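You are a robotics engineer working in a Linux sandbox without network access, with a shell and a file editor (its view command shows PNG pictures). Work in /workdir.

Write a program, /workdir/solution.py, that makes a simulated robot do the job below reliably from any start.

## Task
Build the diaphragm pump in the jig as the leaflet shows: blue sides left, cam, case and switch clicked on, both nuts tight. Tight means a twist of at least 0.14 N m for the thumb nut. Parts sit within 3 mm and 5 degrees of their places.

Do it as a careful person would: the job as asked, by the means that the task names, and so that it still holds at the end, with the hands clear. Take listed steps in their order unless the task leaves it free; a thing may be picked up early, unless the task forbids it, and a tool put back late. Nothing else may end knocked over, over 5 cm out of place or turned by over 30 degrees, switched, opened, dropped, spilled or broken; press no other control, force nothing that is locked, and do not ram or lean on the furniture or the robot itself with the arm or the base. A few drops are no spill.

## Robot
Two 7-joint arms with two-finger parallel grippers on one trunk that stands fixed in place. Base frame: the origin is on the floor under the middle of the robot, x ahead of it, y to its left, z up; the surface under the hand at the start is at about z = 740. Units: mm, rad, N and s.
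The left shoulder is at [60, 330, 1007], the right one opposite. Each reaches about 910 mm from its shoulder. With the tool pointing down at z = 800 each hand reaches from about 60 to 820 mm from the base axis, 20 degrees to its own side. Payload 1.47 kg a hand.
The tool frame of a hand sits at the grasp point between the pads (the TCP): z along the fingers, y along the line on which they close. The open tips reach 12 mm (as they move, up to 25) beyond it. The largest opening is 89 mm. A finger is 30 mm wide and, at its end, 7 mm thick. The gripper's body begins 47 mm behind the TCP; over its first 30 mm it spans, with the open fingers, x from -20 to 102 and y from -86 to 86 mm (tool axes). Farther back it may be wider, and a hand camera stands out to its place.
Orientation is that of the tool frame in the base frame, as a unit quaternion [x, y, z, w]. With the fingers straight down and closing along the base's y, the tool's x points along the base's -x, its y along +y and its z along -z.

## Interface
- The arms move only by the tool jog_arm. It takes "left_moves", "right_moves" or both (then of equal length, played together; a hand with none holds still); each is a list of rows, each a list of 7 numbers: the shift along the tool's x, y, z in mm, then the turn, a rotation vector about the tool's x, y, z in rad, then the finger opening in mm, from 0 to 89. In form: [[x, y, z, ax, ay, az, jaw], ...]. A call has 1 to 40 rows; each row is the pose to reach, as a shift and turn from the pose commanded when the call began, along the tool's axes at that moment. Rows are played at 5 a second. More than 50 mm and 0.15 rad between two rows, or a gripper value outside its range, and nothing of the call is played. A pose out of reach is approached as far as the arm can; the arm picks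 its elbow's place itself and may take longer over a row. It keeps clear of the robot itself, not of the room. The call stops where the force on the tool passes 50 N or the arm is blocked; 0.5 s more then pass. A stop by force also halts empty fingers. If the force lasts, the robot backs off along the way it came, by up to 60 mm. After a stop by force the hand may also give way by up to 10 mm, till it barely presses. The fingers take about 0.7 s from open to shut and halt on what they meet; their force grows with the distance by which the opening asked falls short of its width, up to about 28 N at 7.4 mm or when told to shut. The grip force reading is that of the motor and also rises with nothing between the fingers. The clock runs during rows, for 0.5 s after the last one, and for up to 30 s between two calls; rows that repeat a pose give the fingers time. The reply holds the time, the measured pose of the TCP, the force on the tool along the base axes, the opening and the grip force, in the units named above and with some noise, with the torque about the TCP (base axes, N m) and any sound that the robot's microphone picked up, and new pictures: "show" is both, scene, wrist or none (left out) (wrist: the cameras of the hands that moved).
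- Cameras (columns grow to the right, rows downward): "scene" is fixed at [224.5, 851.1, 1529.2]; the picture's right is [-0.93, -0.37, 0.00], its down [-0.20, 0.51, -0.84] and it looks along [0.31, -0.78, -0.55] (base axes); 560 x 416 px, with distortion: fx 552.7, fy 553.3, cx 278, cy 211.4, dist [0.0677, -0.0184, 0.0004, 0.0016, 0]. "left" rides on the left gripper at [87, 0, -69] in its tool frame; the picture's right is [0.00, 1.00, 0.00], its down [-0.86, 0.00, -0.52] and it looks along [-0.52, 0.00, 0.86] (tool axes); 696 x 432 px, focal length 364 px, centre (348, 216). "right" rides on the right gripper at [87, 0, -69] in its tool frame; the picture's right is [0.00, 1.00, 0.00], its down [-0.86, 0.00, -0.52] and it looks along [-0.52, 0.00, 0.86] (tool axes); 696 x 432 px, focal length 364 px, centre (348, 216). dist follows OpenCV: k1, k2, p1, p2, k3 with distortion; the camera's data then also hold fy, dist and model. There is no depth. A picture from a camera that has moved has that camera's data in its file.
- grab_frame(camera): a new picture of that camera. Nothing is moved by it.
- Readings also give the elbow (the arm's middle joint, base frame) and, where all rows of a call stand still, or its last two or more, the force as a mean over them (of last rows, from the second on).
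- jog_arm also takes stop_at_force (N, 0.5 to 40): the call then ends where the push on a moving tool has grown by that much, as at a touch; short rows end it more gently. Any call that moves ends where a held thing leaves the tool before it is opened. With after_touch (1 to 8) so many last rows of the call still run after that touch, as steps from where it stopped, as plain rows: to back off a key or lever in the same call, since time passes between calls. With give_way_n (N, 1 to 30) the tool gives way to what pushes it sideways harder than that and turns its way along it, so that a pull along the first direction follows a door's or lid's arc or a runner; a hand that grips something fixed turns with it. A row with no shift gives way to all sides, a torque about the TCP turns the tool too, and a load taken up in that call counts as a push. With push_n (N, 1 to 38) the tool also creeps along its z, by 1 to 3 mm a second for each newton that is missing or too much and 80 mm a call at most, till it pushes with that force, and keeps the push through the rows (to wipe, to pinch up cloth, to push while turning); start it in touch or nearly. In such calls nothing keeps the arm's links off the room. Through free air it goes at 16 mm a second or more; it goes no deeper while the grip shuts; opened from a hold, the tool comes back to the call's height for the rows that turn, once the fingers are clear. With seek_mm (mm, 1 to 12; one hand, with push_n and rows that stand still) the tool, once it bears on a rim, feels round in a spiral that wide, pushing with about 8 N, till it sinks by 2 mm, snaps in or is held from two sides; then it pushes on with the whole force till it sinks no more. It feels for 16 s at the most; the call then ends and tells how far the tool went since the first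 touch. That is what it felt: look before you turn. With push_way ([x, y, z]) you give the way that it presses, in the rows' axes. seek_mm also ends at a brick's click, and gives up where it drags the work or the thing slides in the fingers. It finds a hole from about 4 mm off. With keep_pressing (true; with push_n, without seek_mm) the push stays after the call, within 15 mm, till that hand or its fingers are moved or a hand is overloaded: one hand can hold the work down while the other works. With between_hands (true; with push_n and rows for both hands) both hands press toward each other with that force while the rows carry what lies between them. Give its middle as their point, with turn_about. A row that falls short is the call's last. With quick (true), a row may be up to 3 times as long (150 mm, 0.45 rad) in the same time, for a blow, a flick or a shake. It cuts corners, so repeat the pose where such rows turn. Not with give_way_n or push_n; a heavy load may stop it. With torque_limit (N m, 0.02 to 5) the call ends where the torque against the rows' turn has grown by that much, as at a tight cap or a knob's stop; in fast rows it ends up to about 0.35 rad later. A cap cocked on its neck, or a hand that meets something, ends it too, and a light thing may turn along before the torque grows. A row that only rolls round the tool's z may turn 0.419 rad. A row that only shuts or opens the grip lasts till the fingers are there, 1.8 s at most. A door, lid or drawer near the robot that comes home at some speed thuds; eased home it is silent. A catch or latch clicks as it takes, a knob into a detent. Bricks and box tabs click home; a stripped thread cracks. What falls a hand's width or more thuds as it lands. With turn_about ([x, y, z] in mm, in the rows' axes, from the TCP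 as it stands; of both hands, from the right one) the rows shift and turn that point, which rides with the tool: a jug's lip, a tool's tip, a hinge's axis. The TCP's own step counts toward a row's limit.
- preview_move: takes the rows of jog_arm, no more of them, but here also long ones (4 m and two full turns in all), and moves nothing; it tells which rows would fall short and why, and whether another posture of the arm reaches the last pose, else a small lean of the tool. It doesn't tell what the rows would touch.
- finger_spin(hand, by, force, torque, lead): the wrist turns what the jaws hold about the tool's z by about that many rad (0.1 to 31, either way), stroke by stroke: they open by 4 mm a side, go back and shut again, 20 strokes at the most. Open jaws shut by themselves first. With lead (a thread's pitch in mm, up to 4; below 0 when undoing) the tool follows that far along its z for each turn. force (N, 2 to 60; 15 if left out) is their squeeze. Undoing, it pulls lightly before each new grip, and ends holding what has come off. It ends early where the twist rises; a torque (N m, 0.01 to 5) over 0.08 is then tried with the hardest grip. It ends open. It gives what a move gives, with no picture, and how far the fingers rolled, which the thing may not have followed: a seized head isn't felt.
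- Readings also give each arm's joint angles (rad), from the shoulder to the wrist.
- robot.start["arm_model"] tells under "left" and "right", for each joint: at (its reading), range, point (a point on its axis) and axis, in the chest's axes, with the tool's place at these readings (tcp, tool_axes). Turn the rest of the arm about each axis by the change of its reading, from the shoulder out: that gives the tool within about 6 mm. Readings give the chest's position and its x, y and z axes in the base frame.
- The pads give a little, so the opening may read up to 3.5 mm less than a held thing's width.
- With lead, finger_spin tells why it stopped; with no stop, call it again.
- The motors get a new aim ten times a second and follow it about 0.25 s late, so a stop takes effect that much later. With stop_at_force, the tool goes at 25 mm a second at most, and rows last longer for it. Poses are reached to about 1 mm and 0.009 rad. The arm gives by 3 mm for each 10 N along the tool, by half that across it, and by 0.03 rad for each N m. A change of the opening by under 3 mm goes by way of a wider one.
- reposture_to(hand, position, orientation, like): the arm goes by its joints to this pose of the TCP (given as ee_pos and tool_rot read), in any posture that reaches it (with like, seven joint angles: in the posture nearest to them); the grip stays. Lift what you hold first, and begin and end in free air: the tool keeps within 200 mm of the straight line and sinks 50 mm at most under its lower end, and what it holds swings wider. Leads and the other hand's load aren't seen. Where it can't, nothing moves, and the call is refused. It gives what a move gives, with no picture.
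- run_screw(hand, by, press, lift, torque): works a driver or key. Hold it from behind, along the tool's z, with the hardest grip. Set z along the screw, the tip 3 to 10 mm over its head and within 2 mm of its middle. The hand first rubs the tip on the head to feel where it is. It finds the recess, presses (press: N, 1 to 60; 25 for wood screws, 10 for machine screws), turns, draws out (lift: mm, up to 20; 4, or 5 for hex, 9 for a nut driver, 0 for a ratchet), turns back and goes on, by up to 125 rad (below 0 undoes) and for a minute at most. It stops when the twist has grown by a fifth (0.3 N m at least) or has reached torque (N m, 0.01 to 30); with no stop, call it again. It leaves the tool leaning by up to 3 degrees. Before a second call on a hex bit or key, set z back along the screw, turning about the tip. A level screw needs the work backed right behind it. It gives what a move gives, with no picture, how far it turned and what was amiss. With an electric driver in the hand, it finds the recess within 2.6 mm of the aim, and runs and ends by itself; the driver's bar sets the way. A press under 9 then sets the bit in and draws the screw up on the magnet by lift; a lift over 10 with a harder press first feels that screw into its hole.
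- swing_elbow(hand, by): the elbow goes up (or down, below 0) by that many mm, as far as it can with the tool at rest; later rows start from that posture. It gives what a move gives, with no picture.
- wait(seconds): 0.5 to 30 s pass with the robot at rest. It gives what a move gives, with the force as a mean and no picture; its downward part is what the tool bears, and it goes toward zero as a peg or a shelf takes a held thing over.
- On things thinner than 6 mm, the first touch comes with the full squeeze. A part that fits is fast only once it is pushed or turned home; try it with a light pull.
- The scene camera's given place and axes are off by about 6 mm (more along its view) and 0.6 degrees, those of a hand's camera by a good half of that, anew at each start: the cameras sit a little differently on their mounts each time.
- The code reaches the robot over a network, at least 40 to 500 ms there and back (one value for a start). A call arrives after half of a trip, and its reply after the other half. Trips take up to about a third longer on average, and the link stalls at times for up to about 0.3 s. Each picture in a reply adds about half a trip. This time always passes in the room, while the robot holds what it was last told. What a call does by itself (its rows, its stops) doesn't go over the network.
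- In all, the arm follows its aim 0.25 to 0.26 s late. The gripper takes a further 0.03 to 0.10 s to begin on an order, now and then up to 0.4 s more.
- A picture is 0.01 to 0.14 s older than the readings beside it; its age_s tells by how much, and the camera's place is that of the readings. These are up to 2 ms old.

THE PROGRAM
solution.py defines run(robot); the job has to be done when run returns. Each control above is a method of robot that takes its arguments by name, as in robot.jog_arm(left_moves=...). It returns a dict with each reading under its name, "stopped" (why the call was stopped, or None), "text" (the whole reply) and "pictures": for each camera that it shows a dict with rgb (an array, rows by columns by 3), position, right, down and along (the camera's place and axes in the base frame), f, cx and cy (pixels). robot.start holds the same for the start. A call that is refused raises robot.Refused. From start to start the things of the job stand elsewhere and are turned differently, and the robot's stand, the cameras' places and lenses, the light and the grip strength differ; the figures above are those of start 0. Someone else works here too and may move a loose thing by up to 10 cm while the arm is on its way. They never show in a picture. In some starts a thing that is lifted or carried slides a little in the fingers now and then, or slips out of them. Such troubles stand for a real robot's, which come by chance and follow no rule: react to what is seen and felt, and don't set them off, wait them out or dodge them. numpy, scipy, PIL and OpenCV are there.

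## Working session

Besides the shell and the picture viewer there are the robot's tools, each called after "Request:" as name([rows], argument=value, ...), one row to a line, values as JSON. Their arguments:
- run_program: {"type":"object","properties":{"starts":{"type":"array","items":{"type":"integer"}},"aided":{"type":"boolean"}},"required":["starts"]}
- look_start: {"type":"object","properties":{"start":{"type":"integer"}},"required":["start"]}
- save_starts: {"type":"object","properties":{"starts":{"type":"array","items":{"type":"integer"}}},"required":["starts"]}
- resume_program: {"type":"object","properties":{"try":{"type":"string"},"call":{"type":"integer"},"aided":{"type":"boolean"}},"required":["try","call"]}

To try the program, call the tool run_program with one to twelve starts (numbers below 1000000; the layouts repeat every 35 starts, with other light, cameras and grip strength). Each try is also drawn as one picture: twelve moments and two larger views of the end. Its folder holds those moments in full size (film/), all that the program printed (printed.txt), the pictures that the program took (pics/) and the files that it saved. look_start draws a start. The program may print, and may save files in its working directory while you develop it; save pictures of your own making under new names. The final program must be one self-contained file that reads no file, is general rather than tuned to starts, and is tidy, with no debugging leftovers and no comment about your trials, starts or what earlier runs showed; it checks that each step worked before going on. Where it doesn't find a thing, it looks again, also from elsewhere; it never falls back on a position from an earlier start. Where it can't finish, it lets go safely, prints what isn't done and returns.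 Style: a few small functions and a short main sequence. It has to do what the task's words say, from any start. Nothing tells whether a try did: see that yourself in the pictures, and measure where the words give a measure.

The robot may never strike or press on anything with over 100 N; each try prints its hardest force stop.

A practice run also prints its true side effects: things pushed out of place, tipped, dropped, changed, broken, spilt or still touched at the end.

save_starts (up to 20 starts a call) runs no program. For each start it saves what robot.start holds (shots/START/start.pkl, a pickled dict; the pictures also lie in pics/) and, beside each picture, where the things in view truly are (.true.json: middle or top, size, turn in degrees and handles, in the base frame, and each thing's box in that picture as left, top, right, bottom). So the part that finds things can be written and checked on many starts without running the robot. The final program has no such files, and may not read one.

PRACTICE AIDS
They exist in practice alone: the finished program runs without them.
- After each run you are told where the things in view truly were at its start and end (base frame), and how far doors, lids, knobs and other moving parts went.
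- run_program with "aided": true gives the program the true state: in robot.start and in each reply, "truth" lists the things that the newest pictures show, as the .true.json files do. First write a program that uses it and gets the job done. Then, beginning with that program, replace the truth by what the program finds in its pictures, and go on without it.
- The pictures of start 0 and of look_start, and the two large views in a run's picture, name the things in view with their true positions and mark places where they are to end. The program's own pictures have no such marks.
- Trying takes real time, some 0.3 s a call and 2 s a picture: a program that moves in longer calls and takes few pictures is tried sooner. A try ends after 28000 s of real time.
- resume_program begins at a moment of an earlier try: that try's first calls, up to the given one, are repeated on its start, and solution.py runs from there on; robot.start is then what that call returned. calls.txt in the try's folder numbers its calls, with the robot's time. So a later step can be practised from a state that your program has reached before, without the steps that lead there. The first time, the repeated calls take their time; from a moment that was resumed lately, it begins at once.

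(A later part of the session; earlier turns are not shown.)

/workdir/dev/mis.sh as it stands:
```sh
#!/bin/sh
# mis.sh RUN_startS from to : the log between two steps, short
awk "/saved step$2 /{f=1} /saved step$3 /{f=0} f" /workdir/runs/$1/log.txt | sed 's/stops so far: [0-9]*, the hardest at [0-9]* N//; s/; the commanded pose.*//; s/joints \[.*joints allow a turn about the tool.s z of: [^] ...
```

```bash
cd /workdir; ls runs | tail -3; grep -c "FORCED DROP" runs/034_*/log.txt | sed 's/runs.034_//; s/.log.txt//' | tr '\n' ' '; echo; echo ---46; dev/mis.sh 034_start46 8 9 | grep -v -E "stop_at_force|blot|TWISTED" | cut -c1-170 | head -24; echo ---51; dev/mis.sh 034_start51 4 5 | grep -v -E "stop_at_force|blot|TWISTED" | cut -c1-170 | head -24
```

```text
034_start51
034_start52
034_start53
start42:5 start43:6 start44:2 start45:2 start46:2 start47:5 start48:3 start49:3 start50:4 start51:3 start52:4 start53:3 
---46
== saved step8 at call 490
[490] plan pump head right [ 685.93 -208.16    1.42] roll 0.35 lean 0.0 cost 1.3 goal False
[493] hover [ 0.66  0.39  0.08 -0.   -0.   -0.  ] [0.79, 0.77]
[498] taken [-0.31 -0.25  0.14 -0.   -0.    0.  ] 0.85 52.2
FORCED DROP at [ 674.5 -122.9  897.8] row 12 of 27
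TRAVEL FAILED right goal [660.81 -23.87 891.26] roll 2.0510044517001713 tilt 0.004144939861918144 at [ 674.3 -122.2  897.8] 1.1291467678762674 0.0019988782776268164 
PRINT Mishap: the right hand was stopped on its way.
   TRUTH {'name': 'pump head', 'centre': [679.0, -140.0, 761.0], 'size': [86.0, 52.0, 23.0], 'yaw': -26.0, 'tilt': 18, 'foot_top_z': [735.0, 787.0]}
[518] study upright [ 668.35 -141.79  739.98   -0.      0.      1.23] 0.14
[518] study fallen [ 676.33 -138.23  763.01] [-0. -0. -1.] 0.52
[518] plan pump head right [ 676.33 -138.23    0.  ] roll 0.73 lean 0.3 cost 7.59 goal (array([374.06, 129.97, 784.75]), np.float64(-0.17))
   TRUTH {'name': 'pump head', 'centre': [352.0, 113.0, 751.0], 'size': [86.0, 52.0, 23.0], 'yaw': 45.0, 'tilt': 180, 'foot_top_z': [740.0, 763.0]}
[542] study upright [354.88 112.25 740.    -0.     0.     2.37] 0.18
[542] study fallen [351.9  113.62 763.01] [-0. -0. -1.] 0.56
[542] plan pump head left [351.9  113.62   0.  ] roll 1.42 lean 0.45 cost 6.62 goal (array([ 453.39, -120.43,  783.26]), np.float64(-0.02))
   TRUTH {'name': 'pump head', 'centre': [463.0, -126.0, 783.0], 'size': [86.0, 52.0, 23.0], 'yaw': 179.0, 'tilt': 90, 'foot_top_z': [740.0, 826.0]}
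[567] study fallen [ 464.59 -131.    783.06] [-0.76  0.65  0.  ] 0.11
[567] plan pump head right [ 464.59 -131.     -1.67] roll 1.19 lean 0.0 cost 5.01 goal (array([377.29, 132.76, 757.67]), np.float64(0.89))
   TRUTH {'name': 'pump head', 'centre': [376.0, 130.0, 751.0], 'size': [86.0, 52.0, 23.0], 'yaw': 41.0, 'tilt': 180, 'foot_top_z': [740.0, 763.0]}
[590] study upright [381.86 127.49 740.06  -0.     0.     2.28] 0.14
[590] study fallen [376.99 129.91 763.11] [ 0.01 -0.02 -1.  ] 0.55
[590] plan pump head left [376.99 129.91   0.03] roll 1.28 lean 0.45 cost 6.64 goal (array([ 453.29, -120.57,  783.23]), np.float64(-0.02))
[614] study fallen [ 463.85 -131.38  783.09] [-0.79  0.62 -0.  ] 0.11
[614] plan pump head right [ 463.85 -131.38   -1.62] roll 1.14 lean 0.0 cost 5.03 goal (array([377.27, 132.74, 757.85]), np.float64(0.89))
---51
== saved step4 at call 352
[352] plan diaphragm holder left [522.01 159.77   0.41] roll 2.34 lean 0.0 cost 2.52 goal False
[356] hover [ 0.13 -0.75  0.05  0.   -0.   -0.01] [0.64, 0.65]
[362] taken [ 0.56 -0.54 -0.15  0.   -0.   -0.  ] 0.82 51.9
FORCED DROP at [655.2 -15.8 900.2] row 11 of 17
TRAVEL FAILED left goal [660.2  -23.85 891.85] roll 2.1060526709139067 tilt 0.007400162352253263 at [654.4 -17.2 900.1] 2.1136245343244235 0.010199235807962583 
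PRINT Mishap: the left hand was stopped on its way.
   TRUTH {'name': 'diaphragm holder', 'centre': [605.0, 108.0, 747.0], 'size': [52.0, 52.0, 14.0], 'yaw': 126.0, 'tilt': 180, 'foot_top_z': [740.0, 754.0]}
[384] study fallen [605.3  108.37 740.21] [-0.    0.01  1.  ] 0.56
[384] plan diaphragm holder left [605.3  108.37   0.6 ] roll 1.0 lean 0.0 cost 30.0 goal (array([380.06,  75.34, 740.21]), np.float64(1.0))
   TRUTH {'name': 'diaphragm holder', 'centre': [381.0, 75.0, 747.0], 'size': [52.0, 52.0, 14.0], 'yaw': -113.0, 'tilt': 180, 'foot_top_z': [740.0, 754.0]}
[410] study fallen [380.66  75.67 740.02] [ 0. -0.  1.] 0.61
[410] plan diaphragm holder right [380.66  75.67  -1.94] roll 1.29 lean 0.0 cost 29.95 goal (array([ 480.04, -244.71,  740.02]), np.float64(1.0))
   TRUTH {'name': 'diaphragm holder', 'centre': [479.0, -245.0, 747.0], 'size': [52.0, 52.0, 14.0], 'yaw': 87.0, 'tilt': 180, 'foot_top_z': [740.0, 754.0]}
[436] study fallen [ 478.8  -244.51  740.05] [-0.  0.  1.] 0.58
[436] plan diaphragm holder right [ 478.8  -244.51    1.52] roll 1.81 lean 0.0 cost 29.99 goal (array([ 480.03, -244.71,  740.05]), np.float64(1.0))
[458] study fallen [ 480.35 -243.44  740.12] [-0. -0.  1.] 0.58
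[458] plan diaphragm holder right [ 480.35 -243.44   -0.08] roll 1.83 lean 0.0 cost 29.98 goal (array([ 480.07, -244.71,  740.12]), np.float64(1.0))
   TRUTH {'name': 'diaphragm holder', 'centre': [480.0, -246.0, 747.0], 'size': [52.0, 52.0, 14.0], 'yaw': -93.0, 'tilt': 180, 'foot_top_z': [740.0, 754.0]}
[480] study fallen [ 480.44 -246.18  740.11] [-0.  0.  1.] 0.59
[480] plan diaphragm holder right [ 480.44 -246.18    3.1 ] roll 1.79 lean 0.0 cost 29.97 goal (array([ 480.03, -244.74,  740.11]), np.float64(1.0))
[504] study fallen [ 479.01 -243.21  740.05] [-0.  0.  1.] 0.59
[504] plan diaphragm holder right [ 479.01 -243.21    1.49] roll 1.85 lean 0.0 cost 29.99 goal (array([ 480.03, -244.72,  740.05]), np.float64(1.0))
[527] study fallen [ 480.37 -245.59  740.07] [0. 0. 1.] 0.6
```

```bash
cd /workdir; ls; wc -l src/*.py dev/harness.py dev/hook.py dev/x_slip.py; cat dev/b.sh; cat /tmp/ed.py; cat src/a_model.py
```

```text
__pycache__
dev
pics
runs
shots
solution.py
src
start0
view
  319 src/a_model.py
  265 src/b_see.py
  185 src/c_hand.py
  164 src/d_bench.py
  123 src/e_plan.py
  352 src/f_work.py
   85 dev/harness.py
   20 dev/hook.py
   25 dev/x_slip.py
 1538 total
#!/bin/sh
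cd /workdir; cat src/a_model.py src/b_see.py src/c_hand.py src/d_bench.py src/e_plan.py src/f_work.py dev/harness.py dev/hook.py "$@" > solution.py; python -m py_compile solution.py
def sub(f,a,b):
    f='/workdir/src/'+f
    s=open(f).read(); assert s.count(a)==1,(f,a,s.count(a)); open(f,'w').write(s.replace(a,b))
"""Builds the diaphragm pump in its jig, as the leaflet shows. Units: mm, rad, N.

A pose is a 4 x 4 matrix. A part's frame sits in the middle of its underside; in the built
pump all frames are parallel to the jig's, whose y axis points to the blue side.
"""
from contextlib import suppress
from copy import copy
from dataclasses import dataclass, field, replace
from functools import cache, cached_property
from itertools import pairwise, product
from operator import itemgetter

import cv2
import numpy as np
from numpy.linalg import inv, norm, solve
from scipy.spatial.transform import Rotation

TABLE = 740.0
TURN = 2 * np.pi
QUARTER = TURN / 4
FLIP = np.diag([-1.0, 1.0, -1.0, 1.0])          # turns an upright frame into a tool that points down


class Trouble(Exception):
    """A step did not work out, but may be tried again."""


class Stuck(Exception):
    """The job can't be finished."""


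# ---------------------------------------------------------------- geometry

def pose(x=0.0, y=0.0, z=0.0, yaw=0.0):
    return twist([x, y, z, 0, 0, yaw])


def twist(step):
    """The pose given by a shift and a rotation vector."""
    matrix = np.eye(4)
    matrix[:3, :3] = cv2.Rodrigues(np.array(step[3:], float))[0]
    matrix[:3, 3] = step[:3]
    return matrix


def untwist(matrix):
    return np.r_[matrix[:3, 3], Rotation.from_matrix(matrix[:3, :3]).as_rotvec()]


def apply(matrix, points):
    points = np.asarray(points)
    return (points.reshape(-1, 3) @ matrix[:3, :3].T + matrix[:3, 3]).reshape(points.shape)


def yaw_of(matrix):
    return np.arctan2(-matrix[0, 1], matrix[1, 1])


def tilt_of(matrix):
    return np.arccos(min(1.0, abs(matrix[2, 2])))


def apart(one, other):
    """The level distance between two poses."""
    return norm(one[:2, 3] - other[:2, 3])


def flat(matrix):
    """The nearest pose that stands upright on the table."""
    return pose(*matrix[:2, 3], TABLE, yaw_of(matrix))


def raised(matrix, by):
    return pose(z=by) @ matrix


def grid(*axes):
    return np.stack(np.meshgrid(*axes, indexing="ij"), -1).reshape(-1, len(axes))


def ring(radius, z, centre=(0, 0), count=24):
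    angles = (np.arange(count) + 0.5) * TURN / count
    return np.c_[centre[0] + radius * np.cos(angles), centre[1] + radius * np.sin(angles), np.full(count, z)]


def oblong(half_x, half_y, z, corner=0.5, count=64):
    """The outline of a rectangle with round corners."""
    rays = ring(1, 0, count=count)[:, :2]
    half = np.array([half_x, half_y])
    points = rays / np.abs(rays / half).max(1, keepdims=True)
    core = np.clip(points, corner - half, half - corner)
    return np.c_[core + corner * (points - core) / norm(points - core, axis=1, keepdims=True), np.full(count, z)]


def flatted(radius, half, z, count=48):
    """The outline of a disc with two flats that face along x."""
    points = ring(radius, z, count=count)
    points[:, :2] *= np.minimum(1, half / np.abs(points[:, :1]))
    return points


def edges(*loops):
    """Pairs of a point and the direction of the outline there, without the sharp corners."""
    pairs = []
    for loop in loops:
        ahead, behind = np.roll(loop, -1, 0) - loop, loop - np.roll(loop, 1, 0)
        ahead, behind = (v / norm(v, axis=1, keepdims=True) for v in (ahead, behind))
        pairs.append(np.stack([loop, ahead + behind], 1)[(ahead * behind).sum(1) > 0.84])
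    return np.concatenate(pairs)


def turned(colour, *profile, centre=(0, 0)):
    """The bands (colour, loop, next loop) of a round body; its profile (radius, z) runs out, up and in."""
    return [(colour, ring(*one, centre), ring(*other, centre)) for one, other in pairwise(profile)]


def block(colour, top, low=0.0):
    """The bands of an upright block with this top rim."""
    bottom, middle = top * (1, 1, 0) + (0, 0, low), top.mean(0) * (1, 1, 0)
    loops = (bottom * (0, 0, 1) + middle, bottom, top, top * (0, 0, 1) + middle)
    return [(colour, one, other) for one, other in pairwise(loops)]


def tip_reach(opening):
    """How far the finger tips stand beyond the TCP."""
    return np.sqrt(55 ** 2 - (opening / 2 - 9) ** 2) - 29.7


def spots(z, *places):
    return np.array([(x, y, z) for x, y in places], float)


# ---------------------------------------------------------------- the parts

STUDS = ((-19, 19), (19, -19))
BLUE_POCKET, RED_POCKET = (0, 11), (0, -11)
FREE_CORNERS = ((19, 19), (-19, -19))


@dataclass(frozen=True)
class Grip:
    """A way to hold a part: the fingers close along its y axis turned by the angle."""
    angle: float
    width: float
    low: float                      # height of the finger tips over the part's underside
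    aside: float = 0.0              # shift of the fingers along their own breadth

    def tool(self, lean=0.0):
        """The tool's pose in the part's frame; a lean tips it over the fingers' lower corner."""
        corner = -15 * np.sign(lean)
        tipped = twist([corner + np.clip(30 * lean, -10, 10), 0, 0, 0, -lean, 0]) @ pose(-corner, 0, tip_reach(self.width))
        return pose(yaw=self.angle) @ pose(self.aside, 0, self.low) @ tipped @ FLIP


def both_ways(angles, width, low, aside=0.0):
    """Each grip with the camera on the one side and on the other."""
    return [Grip(angle + flip, width, low, aside * np.cos(flip)) for angle in angles for flip in (0, np.pi)]


@dataclass(eq=False)
class Kind:
    """What one sort of part looks like, and how it can be carried."""
    name: str
    symmetry: int                   # turns that look alike; 0 for a round part
    outline: np.ndarray             # the rim of its main top face
    waist: float                    # the height at which its widest stretch begins
    bands: list                     # its whole surface; the first band has the main colour
    marks: list                     # (colour, points) on its top; the first set looks alike at any turn
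    edges: np.ndarray               # sharp lines, for the exact pose
    grips: list = field(default_factory=list)

    @property
    def height(self):
        return self.outline[0, 2]

    @property
    def colour(self):
        return self.bands[0][0]

    @cached_property
    def points(self):
        return np.concatenate([loop for _, *loops in self.bands for loop in loops])

    @property
    def radius(self):
        return norm(self.points[:, :2], axis=1).max()

    @property
    def middle(self):
        return np.array([0, 0, (self.waist + self.height) / 2])

    @property
    def tipping(self):
        """The tilt at which it falls over."""
        reaches = norm(self.points[self.points[:, 2] == 0], axis=1)
        return np.arctan2(reaches[reaches > 1].min(), self.middle[2])

    @property
    def turns(self):
        count = self.symmetry or 32
        return [pose(yaw=TURN * k / count) for k in range(count)]

    @cached_property
    def skin(self):
        """Patches of the surface: their colours, places, and normals times areas. Markings count threefold."""
        patches = []
        for colour, one, other in self.bands:
            rows = int(7 * norm(other - one, axis=1).max() / self.radius) + 1
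            for share in (np.arange(rows) + 0.5) / rows:
                loop = one + share * (other - one)
                areas = np.cross(np.roll(loop, -1, 0) - np.roll(loop, 1, 0), other - one) / (2 * rows)
                patches += zip([colour] * len(loop), loop, areas * (1 if colour == self.colour else 3))
        return [np.array(column) for column in zip(*patches)]


def square(colour, height):
    return block(colour, oblong(26, 26, height, 5, 40))


def plate(name, symmetry, height, bands, marks, lines=(), grips=both_ways((0, QUARTER), 52, 3)):
    outline = oblong(26, 26, height, 5)
    holes = [ring(2.9, height, stud, 14) for stud in STUDS]
    return Kind(name, symmetry, outline, 0, bands, marks, edges(outline, *holes, *lines), grips)


def valve(name, colour):
    bands = (turned(colour, (0, 0), (7, 0), (7, 3.3)) + turned("black", (7, 3.3), (7, 4.7))
             + turned(colour, (7, 4.7), (7, 16), (4, 16)) + turned("black", (4, 16), (0, 16)))
    marks = [("dark", ring(1.8, 16, count=4)), (colour, ring(5.7, 14.5, count=12))]
    return Kind(name, 0, ring(7, 16), 0, bands, marks, edges(ring(4, 16)), [Grip(0, 14, 4)])


def brass(name, radius, height, bore, *hub):
    bands = turned("brass", (0, 0), *hub, (radius, height), (0, height))
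    marks = [("brass", ring(bore + 2, height, count=8)), ("brass", ring(radius - 2, height, count=12))]
    lines = edges(ring(radius, height, count=32), ring(bore, height, count=16))
    return Kind(name, 0, ring(radius, height), hub[-1][1], bands, marks, lines, [Grip(0, round(2 * radius), 2.5)])


JIG = Kind(
    "jig", 1, oblong(36, 58, 6), 0,
    block("light", oblong(36, 58, 6)) + block("light", oblong(30, 34, 30), 6) + block("light", oblong(31, 52, 10), 6)
    + block("blue", oblong(14, 10, 6.1) + (0, 46, 0), 6) + block("red", oblong(14, 10, 6.1) - (0, 46, 0), 6),
    [("light", ring(24, 30, count=12)), ("blue", oblong(10, 4, 6, count=8) + (0, 50, 0)),
     ("red", oblong(10, 4, 6, count=8) - (0, 50, 0)), ("light", oblong(27, 31, 30, count=24))],
    edges(oblong(30.1, 34.1, 30), oblong(36, 57.9, 6), flatted(18.4, 15.4, 30),
          oblong(14, 10, 6, count=40) + (0, 46, 0), oblong(14, 10, 6, count=40) - (0, 46, 0)))
MOTOR = Kind(
    "motor", 2, flatted(18, 15, 50), 0,
    block("light", flatted(18, 15, 50, 32)) + [("black", flatted(18, 15, 2.5, 32), flatted(18, 15, 7.5, 32))]
    + turned("light", (6.5, 50), (6.5, 53), (2, 53), (2, 64)),
    [("light", ring(10, 50, count=8)), ("light", flatted(16, 13, 50, 24))],
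    edges(flatted(18, 15, 48.7), flatted(16.8, 13.9, 50), ring(6.4, 50), ring(6.5, 52.9), ring(1.3, 63.6, count=12)),
    both_ways([QUARTER], 30, 30) + both_ways([0], 36, 30))
CAM = brass("cam", 8, 11, 1.9, (8, 0))
CAM_OVER = raised(FLIP, CAM.height)             # the cam looks the same upside down, but then it does not click
CASE = Kind(
    "crank case", 2, oblong(26, 26, 20.3, 5), 0,
    square("dark", 20.3) + [band for stud in STUDS for band in turned("light", (2.5, 20.3), (2.5, 71), centre=stud)],
    [("dark", ring(22, 20, count=12)),
     *(("light", np.array([(*stud, z) for z in (32, 42, 52, 62)])) for stud in STUDS),
     ("dark", oblong(24, 24, 20, 5, 24))],
    edges(oblong(26, 26, 20.3, 5), ring(19.8, 20.3, count=32)), both_ways((0, QUARTER), 52, 9))
WOBBLE = Kind(
    "wobble plate", 0, ring(17, 17), 8,
    turned("orange", (0, 0), (12, 0), (12, 5), (17, 8), (17, 17), (0, 17)) + turned("light", (13, 17), (9, 17)),
    [("orange", ring(4, 17, count=6)), ("orange", ring(15, 17, count=16))],
    edges(ring(17, 16, count=48)), [Grip(0, 34, 7)])
HOLDER = plate(
    "diaphragm holder", 2, 14, square("light", 14) + turned("dark", (20, 14), (0, 14)),
    [("dark", ring(17.5, 14, count=12)), ("light", oblong(23.5, 23.5, 14, 2, 24)),
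     ("light", spots(14, *FREE_CORNERS))], [ring(20.2, 14, count=40)])
VALVE_PLATE = plate(
    "valve plate", 1, 12,
    square("light", 12) + turned("blue", (10, 12), (7, 12), centre=BLUE_POCKET) + turned("red", (10, 12), (7, 12), centre=RED_POCKET),
    [("light", ring(23.5, 12, count=12)), ("blue", ring(8.6, 12, BLUE_POCKET, 8)),
     ("red", ring(8.6, 12, RED_POCKET, 8)), ("light", oblong(23.5, 23.5, 12, 2, 24))],
    [ring(10, 12, pocket) for pocket in (BLUE_POCKET, RED_POCKET)])
BLUE_VALVE = valve("blue inlet valve", "blue")
RED_VALVE = valve("red outlet valve", "red")
HEAD = plate(
    "pump head", 1, 16,
    square("dark", 16) + turned("dark", (5, 16), (5, 23), (0, 23))
    + block("blue", oblong(6, 8.5, 14, count=12) + (0, 34.5, 0), 2) + block("red", oblong(6, 8.5, 14, count=12) - (0, 34.5, 0), 2),
    [("dark", ring(14, 16, count=12)), ("blue", spots(11, (0, 36), (0, 39), (0, 41))),
     ("red", spots(11, (0, -36), (0, -39), (0, -41))), ("dark", oblong(24, 24, 16, 5, 24))],
    grips=both_ways([QUARTER], 52, 3) + both_ways((0, np.pi), 52, 3, 25))
NUT = brass("thumb nut", 10.8, 14, 2.7, (5.5, 0), (5.5, 4), (10.8, 4))
SWITCH = Kind(
    "pressure switch", 0, ring(11, 22), 0,
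    turned("green", (0, 0), (11, 0), (11, 22), (7, 27), (3.5, 27)) + turned("light", (3.5, 27), (0, 27)),
    [("light", ring(1.5, 26.5, count=4)), ("green", ring(6.5, 26, count=12))],
    edges(ring(3.5, 26.6)), [Grip(0, 22, 6)])


@dataclass(eq=False)
class Step:
    """One picture of the leaflet: a part, its seat in the jig's frame and the grips that fit there."""
    kind: Kind
    seat: np.ndarray
    entry: float                    # how far over its seat the part first meets the pump
    grips: list
    clicks: bool = False


ANY_ANGLE = np.arange(4) * QUARTER / 2
STEPS = [
    Step(MOTOR, pose(z=6), 24, MOTOR.grips[:2]),
    Step(CAM, pose(z=59), 11, both_ways(ANY_ANGLE, 16, 2.5), clicks=True),
    Step(CASE, pose(z=50), 20, CASE.grips, clicks=True),
    Step(WOBBLE, pose(z=64), 7, both_ways([-QUARTER / 2], 34, 9.5)),
    Step(HOLDER, pose(z=70), 51, HOLDER.grips),
    Step(VALVE_PLATE, pose(z=84), 37, VALVE_PLATE.grips),
    Step(BLUE_VALVE, pose(*BLUE_POCKET, 90), 6, both_ways([0.7], 14, 8.8, 11)),
    Step(RED_VALVE, pose(*RED_POCKET, 90), 6, both_ways([0.7], 14, 8.8, -11)),
    Step(HEAD, pose(z=96), 25, HEAD.grips[:2]),
    *(Step(NUT, pose(*stud, 112), 9, both_ways(ANY_ANGLE, 22, 7)) for stud in STUDS),
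    Step(SWITCH, pose(z=112), 7, both_ways([-QUARTER / 2], 22, 6), clicks=True),
]
```

```bash
cd /workdir; cat src/b_see.py
```

```text
# ---------------------------------------------------------------- seeing

# Each colour as (brightness, red over green, blue over green), in logs, against the green mat.
COLOURS = {
    "mat": [(0, 0, 0), (-0.6, 0.02, 0.02), (0.35, 0.08, 0.05)],
    "light": [(0.65, 0.31, 0.17), (1.0, 0.31, 0.15)],
    "dark": [(-0.15, 0.32, 0.17), (-0.7, 0.3, 0.17)],
    "red": [(0, 1.1, 0.07), (0.4, 0.85, 0.15)],
    "blue": [(0.1, -0.1, 0.65), (0.5, 0.05, 0.5)],
    "orange": [(0.55, 0.74, -0.45)],
    "brass": [(0.2, 0.55, -0.7), (0.7, 0.45, -0.3)],
    "green": [(0.35, -0.18, -0.22)],
}


def disc(radius):
    return cv2.getStructuringElement(cv2.MORPH_ELLIPSE, (2 * radius + 1,) * 2)


def colour_shares(rgb):
    """For each colour, a map of how surely each pixel has it."""
    logs = np.log(cv2.GaussianBlur(rgb.astype(np.float32), (0, 0), 0.6) + 8)
    tone = np.dstack([logs.mean(2), logs[..., 0] - logs[..., 1], logs[..., 2] - logs[..., 1]])
    greenish = (tone[..., 1] < -0.15) & (tone[..., 2] < 0.08)
    if greenish.any():
        tone -= np.median(tone[greenish], axis=0)
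    gaps = np.array([np.min([((tone - np.float32(sample)) ** 2) @ np.float32([0.12, 1, 1]) for sample in samples], 0)
                     for samples in COLOURS.values()])
    shares = np.exp((gaps.min(0) - gaps) / 0.02)
    return dict(zip(COLOURS, np.float16(shares / shares.sum(0))))


class View:
    """A hand camera's picture, with the pose that the tool had."""

    def __init__(self, picture, tool, mount, opening):
        self.rgb = picture["rgb"]
        self.focal, self.centre = picture["f"], np.array([picture["cx"], picture["cy"]]) - 0.5
        self.tool, self.mount = tool, mount
        self.clear = np.ones(self.rgb.shape[:2], np.uint8)
        self.colours = colour_shares(self.rgb)
        self.hide([apply(tool, grid((-16, 16), side * (opening / 2 + np.array([-1, outer])), (-60, tip_reach(opening) - short)))
                   for side in (-1, 1) for outer, short in ((9, -0.5), (30, 38))])

    @property
    def eye(self):
        return (self.tool @ self.mount)[:3, 3]

    def project(self, points, mount=None):
        seen = apply(inv(self.tool @ (self.mount if mount is None else mount)), points)
        return seen[..., :2] / np.maximum(seen[..., 2:], 1) * self.focal + self.centre

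    def hull(self, points):
        return cv2.convexHull(np.int32(self.project(points)))

    def hide(self, bodies):
        """Leaves out the parts of the picture that some bodies cover."""
        self.clear = self.clear.copy()
        for points in bodies:
            cv2.fillConvexPoly(self.clear, self.hull(points), 0)
        self.colours = {colour: share * self.clear for colour, share in self.colours.items()}
        return self

    def sample(self, layer, points):
        """A map's values at points of the room; nought outside the picture."""
        column, row = np.moveaxis(np.rint(self.project(points)).astype(int), -1, 0)
        inside = (row >= 0) & (row < layer.shape[0]) & (column >= 0) & (column < layer.shape[1])
        return np.float32(layer[row * inside, column * inside] * inside)


def laid_out(points, places):
    """The points of a part for each of many places (x, y, yaw)."""
    cos, sin = np.cos(places[:, 2:]), np.sin(places[:, 2:])
    x, y = points[:, 0], points[:, 1]
    return np.stack([places[:, :1] + cos * x - sin * y, places[:, 1:2] + sin * x + cos * y,
                     np.broadcast_to(points[:, 2] + TABLE, (len(places), len(points)))], -1)


def likeness(view, kind, places):
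    """How well the colours fit the part at each place, from 0 to 1."""
    score = np.ones(len(places))
    for colour, points in kind.marks:
        live = score > 0.06
        score[live] *= view.sample(view.colours[colour], laid_out(points, places[live])).mean(1)
    live = score > 0.06
    rim = kind.outline[::2] * (1, 1, 0)
    around = laid_out(rim * (1 + 2.5 / norm(rim, axis=1, keepdims=True)), places[live])
    outward = around[..., :2] - places[live, None, :2]
    around[..., 2] += kind.height * ((outward * (view.eye[:2] - around[..., :2])).sum(-1) < 0)
    score[live] *= view.sample(view.clear - view.colours[kind.marks[-1][0]], around).mean(1) ** 2
    return score * live


def detect(view, kind, places, count=1):
    """The best few (likeness, pose) of a part that stands on the table at one of the places (x, y)."""
    places = np.c_[places, np.zeros(len(places))]
    colour, points = kind.marks[0]
    for probes, least in ((points[:1], 0.05), (points[::3], 0.2), (points, 0.45)):
        places = places[view.sample(view.colours[colour], laid_out(probes, places)).mean(1) > least]
    beyond = ring(kind.radius + 6, kind.height, count=12)
    places = places[view.sample(view.colours[colour], laid_out(beyond, places)).mean(1) < 0.55]
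    yaws = np.arange(0, TURN / kind.symmetry, 0.1) if kind.symmetry else [0.0]
    scores = np.array([likeness(view, kind, places + (0, 0, yaw)) for yaw in yaws])
    places[:, 2], scores = np.take(yaws, scores.argmax(0)), scores.max(0)
    shifts = np.linspace(-2, 2, 7)
    fine = grid(shifts, shifts, np.linspace(-0.1, 0.1, 9) if kind.symmetry else [0])
    found = []
    while len(found) < count and scores.any():
        best = places[scores.argmax()]
        near = likeness(view, kind, best + fine)
        x, y, yaw = np.average(best + fine, 0, (near / near.max()) ** 20)
        found.append((near.max(), pose(x, y, TABLE, yaw)))
        scores[norm(places[:, :2] - best[:2], axis=1) < kind.radius] = 0
    return found


def trace(view, mount, lines, reach):
    """Looks across each expected edge for the real one: its pixels, normals and whether it showed."""
    pixels = view.project(lines[:, 0], mount)
    along = view.project(lines[:, 0] + 0.01 * lines[:, 1], mount) - pixels
    along /= norm(along, axis=1, keepdims=True) + 1e-12
    across = along[:, ::-1] * (1, -1)
    steps = np.arange(-reach - 1, reach + 1.01, 0.25)
    cuts = [np.float32(pixels[:, None] + across[:, None] * steps[:, None] + along[:, None] * by) for by in (-1, 0, 1)]
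    profile = np.mean([cv2.remap(np.float32(view.rgb), cut, None, cv2.INTER_CUBIC) for cut in cuts], 0)
    slope, steps = norm(profile[:, 6:] - profile[:, :-6], axis=2), steps[3:-3]
    peak = (slope * np.exp(-0.5 * (steps / reach) ** 2))[:, 1:-1].argmax(1) + 1
    before, top, after = (slope[np.arange(len(peak)), peak + by] for by in (-1, 0, 1))
    offset = steps[peak] + 0.25 * np.clip(0.5 * (after - before) / np.maximum(2 * top - before - after, 1e-6), -1, 1)
    clear = cv2.remap(view.clear, cuts[1], None, cv2.INTER_NEAREST).all(1)
    showed = (top > 4 + 0.08 * profile.mean((1, 2))) & (top >= np.maximum(before, after))
    return pixels + across * offset[:, None], across, clear & showed, clear


def fit(views, lines, guess, spread, mount_spread=None, reaches=(4, 3, 2, 1.5)):
    """Moves a guessed pose (and the camera's mount, if asked) till the edges lie on the pictures'.

    The spreads tell how far off each of the six coordinates may be. Returns the pose, the mount
    and the share of the unhidden edges that were met.
    """
    scale = np.r_[spread, () if mount_spread is None else mount_spread]

    def state(values):
        moved = values * scale
        part = guess @ twist(moved[:6])
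        mount = views[0].mount if mount_spread is None else views[0].mount @ twist(moved[6:])
        return part, mount

    def misses(values):
        part, mount = state(values)
        points = apply(part, lines[:, 0])
        return np.concatenate([((view.project(points, mount) - pixels) * across).sum(1)[showed]
                               for view, (pixels, across, showed, _) in zip(views, traces)])

    values, units = np.zeros(len(scale)), np.eye(len(scale))
    for reach in np.repeat(reaches, 2):
        part, mount = state(values)
        placed = np.stack([apply(part, lines[:, 0]), lines[:, 1] @ part[:3, :3].T], 1)
        traces = [trace(view, mount, placed, reach) for view in views]
        miss, step = misses(values), 0 * values
        slopes = np.array([misses(values + 0.01 * unit) - miss for unit in units]) / 0.01
        for _ in range(12):
            weighted = slopes / (1 + (4 * (miss + step @ slopes) / reach) ** 2)
            step = -solve(weighted @ slopes.T + units / 4, weighted @ miss + values / 4)
        values = values + step
    met = (np.abs(misses(values)) < 0.8).sum() / max(8, sum(clear.sum() for *_, clear in traces))
    return (*state(values), met)


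def best_fit(views, lines, guess, spread, mount_spread=None, reaches=(4, 3, 2, 1.5)):
    """Like fit, but begun at and around the guess, since a fit may cling to the wrong edges."""
    shifts = np.r_[np.zeros((1, 3)), ring(spread[0], 0, count=6)]
    return max((fit(views, lines, guess @ pose(*shift), spread, mount_spread, reaches) for shift in shifts), key=itemgetter(2))


def spread(kind, shift, height, tilt):
    """How far off a guessed pose may be, for fit."""
    return [shift, shift, height, tilt, tilt, 0.05 if kind.symmetry else 1e-6]


def bareness(views, kind, place):
    """How much bare mat the pictures show where a part should be."""
    top = apply(place, ring(0.6 * kind.radius, kind.height))
    return max(view.sample(view.colours["mat"], top).mean() for view in views)


def find(views, kind, places):
    """The pose at which both the colours and the edges show a part standing on the table, or None."""
    best, found = 0.2, None
    for view in views:
        for alike, guess in detect(view, kind, places, 2):
            if alike > max(best, 0.35) and bareness(views, kind, guess) < 0.5:
                place, _, met = fit([view], kind.edges, guess, spread(kind, 1.5, 0.1, 0.001), reaches=(3, 2, 1.5))
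                if alike * met > best:
                    best, found = alike * met, flat(place)
    return found


def evidence(view, kind, things):
    """For each colour of a part, a map of where it shows with no known thing to explain it; mat counts against."""
    shares = {colour: np.float32(share) for colour, share in view.colours.items()}
    brightness = np.log(view.rgb.max(2) + np.float32(8))
    shares["black"] = np.clip(cv2.morphologyEx(brightness, cv2.MORPH_BLACKHAT, disc(14)) / 0.7, 0, 1) * view.clear
    shares["orange"] = shares["brass"] = shares["orange"] + shares["brass"]
    for other, place in things:
        for colour, *loops in other.bands:
            cv2.fillConvexPoly(shares[colour], view.hull(apply(place, np.concatenate(loops))), 0)
    mat = cv2.dilate(shares["mat"], disc(1))
    main = shares[kind.colour] * (1 - mat)
    return {colour: shares[colour] * (1 - mat) - main / 4 for colour, *_ in kind.bands} | {kind.colour: main - mat}


def cover(views, maps, kind, turns, shifts):
    """For each of many poses: the evidence under the part's surface, and the share of its main colour that shows."""
    colours, points, areas = kind.skin
    points, areas = points @ turns.transpose(0, 2, 1) + shifts[:, None], areas @ turns.transpose(0, 2, 1)
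    gains = dict.fromkeys(maps[0], 0)
    main_area = 0
    for view, layers in zip(views, maps):
        sight = view.eye - shifts
        seen = np.maximum(0, areas @ (sight / norm(sight, axis=1, keepdims=True))[..., None])[..., 0]
        main_area += seen[:, colours == kind.colour].sum(1)
        for colour, layer in layers.items():
            gains[colour] += (seen[:, colours == colour] * view.sample(layer, points[:, colours == colour])).sum(1)
    return sum(gains.values()) / len(views), gains[kind.colour] / main_area


def attitude(views, maps, kind, foot):
    """The likeliest pose of a part that lies anyhow at a spot, and the share of its main colour that shows there."""
    random = np.random.default_rng(0)

    def climb(turns, middles, schedule):
        for size, brood, count in schedule:
            parents = np.repeat(np.arange(len(turns)), brood)
            wide = size * (np.arange(len(parents)) % brood > 0)[:, None]
            outer, inner = (Rotation.from_rotvec(random.normal(0, wide * axes)) for axes in ((0.15, 0.15, 1), (0, 0, 0.5)))
            turns, middles = outer * turns[parents] * inner, middles[parents] + random.normal(0, wide * kind.radius * (0.8, 0.8))
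            axes = turns.as_matrix()
            shifts = np.c_[middles - (axes @ kind.middle)[:, :2], foot[2] - (axes[:, 2] @ kind.points.T).min(1)]
            score, share = cover(views, maps, kind, axes, shifts)
            score -= kind.radius ** 2 * (np.abs(axes[:, 2, 2]) * norm(axes[:, :2, 2], axis=1) - 0.03 * axes[:, 2, 2])
            keep = score.reshape(-1, brood).argmax(1) + np.arange(0, len(parents), brood)
            keep = keep[np.argsort(-score[keep])[:count]]
            turns, middles = turns[keep], middles[keep]
        return turns, middles, twist([*shifts[keep[0]], *turns[0].as_rotvec()]), share[keep[0]]

    starts = grid(np.arange(24) / 24, (0, 1 / 18, 1 / 4, 1 / 3, 1 / 2), np.arange(4 if kind.symmetry else 1) / 8)
    turns, middles, *_ = climb(Rotation.from_euler("ZYZ", starts * TURN), np.tile(foot[:2], (len(starts), 1)),
                               [(0.3, 4, 160), (0.25, 6, 80), (0.2, 8, 40), (0.15, 10, 20), (0.1, 12, 4)])
    flips = Rotation.from_euler("YZ", grid((0, 1 / 2), np.arange(4) / 4) * TURN)
    return climb(Rotation.concatenate([turn * flips for turn in turns]), np.repeat(middles, len(flips), 0),
                 [(size, 10, 32) for size in np.geomspace(0.15, 0.02, 9)])[2:]


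def slide(before, after, outline):
    """By how many rows a held part has moved between two pictures, and how alike it looks there."""
    mask = np.zeros_like(before.clear)
    cv2.fillConvexPoly(mask, before.hull(outline), 1)
    rows, columns = np.nonzero((cv2.dilate(mask, np.ones((5, 5))) & before.clear)[:-25])
    first, second = (np.tanh(norm(cv2.Sobel(np.log(cv2.GaussianBlur(np.float32(view.rgb), (0, 0), 0.8) + 20), -1, 0, 1), axis=2) / 0.8)
                     for view in (before, after))
    scores = [np.corrcoef(first[rows, columns], second[rows + by, columns])[0, 1] for by in range(-25, 26)]
    return np.argmax(scores) - 25, max(scores)
```

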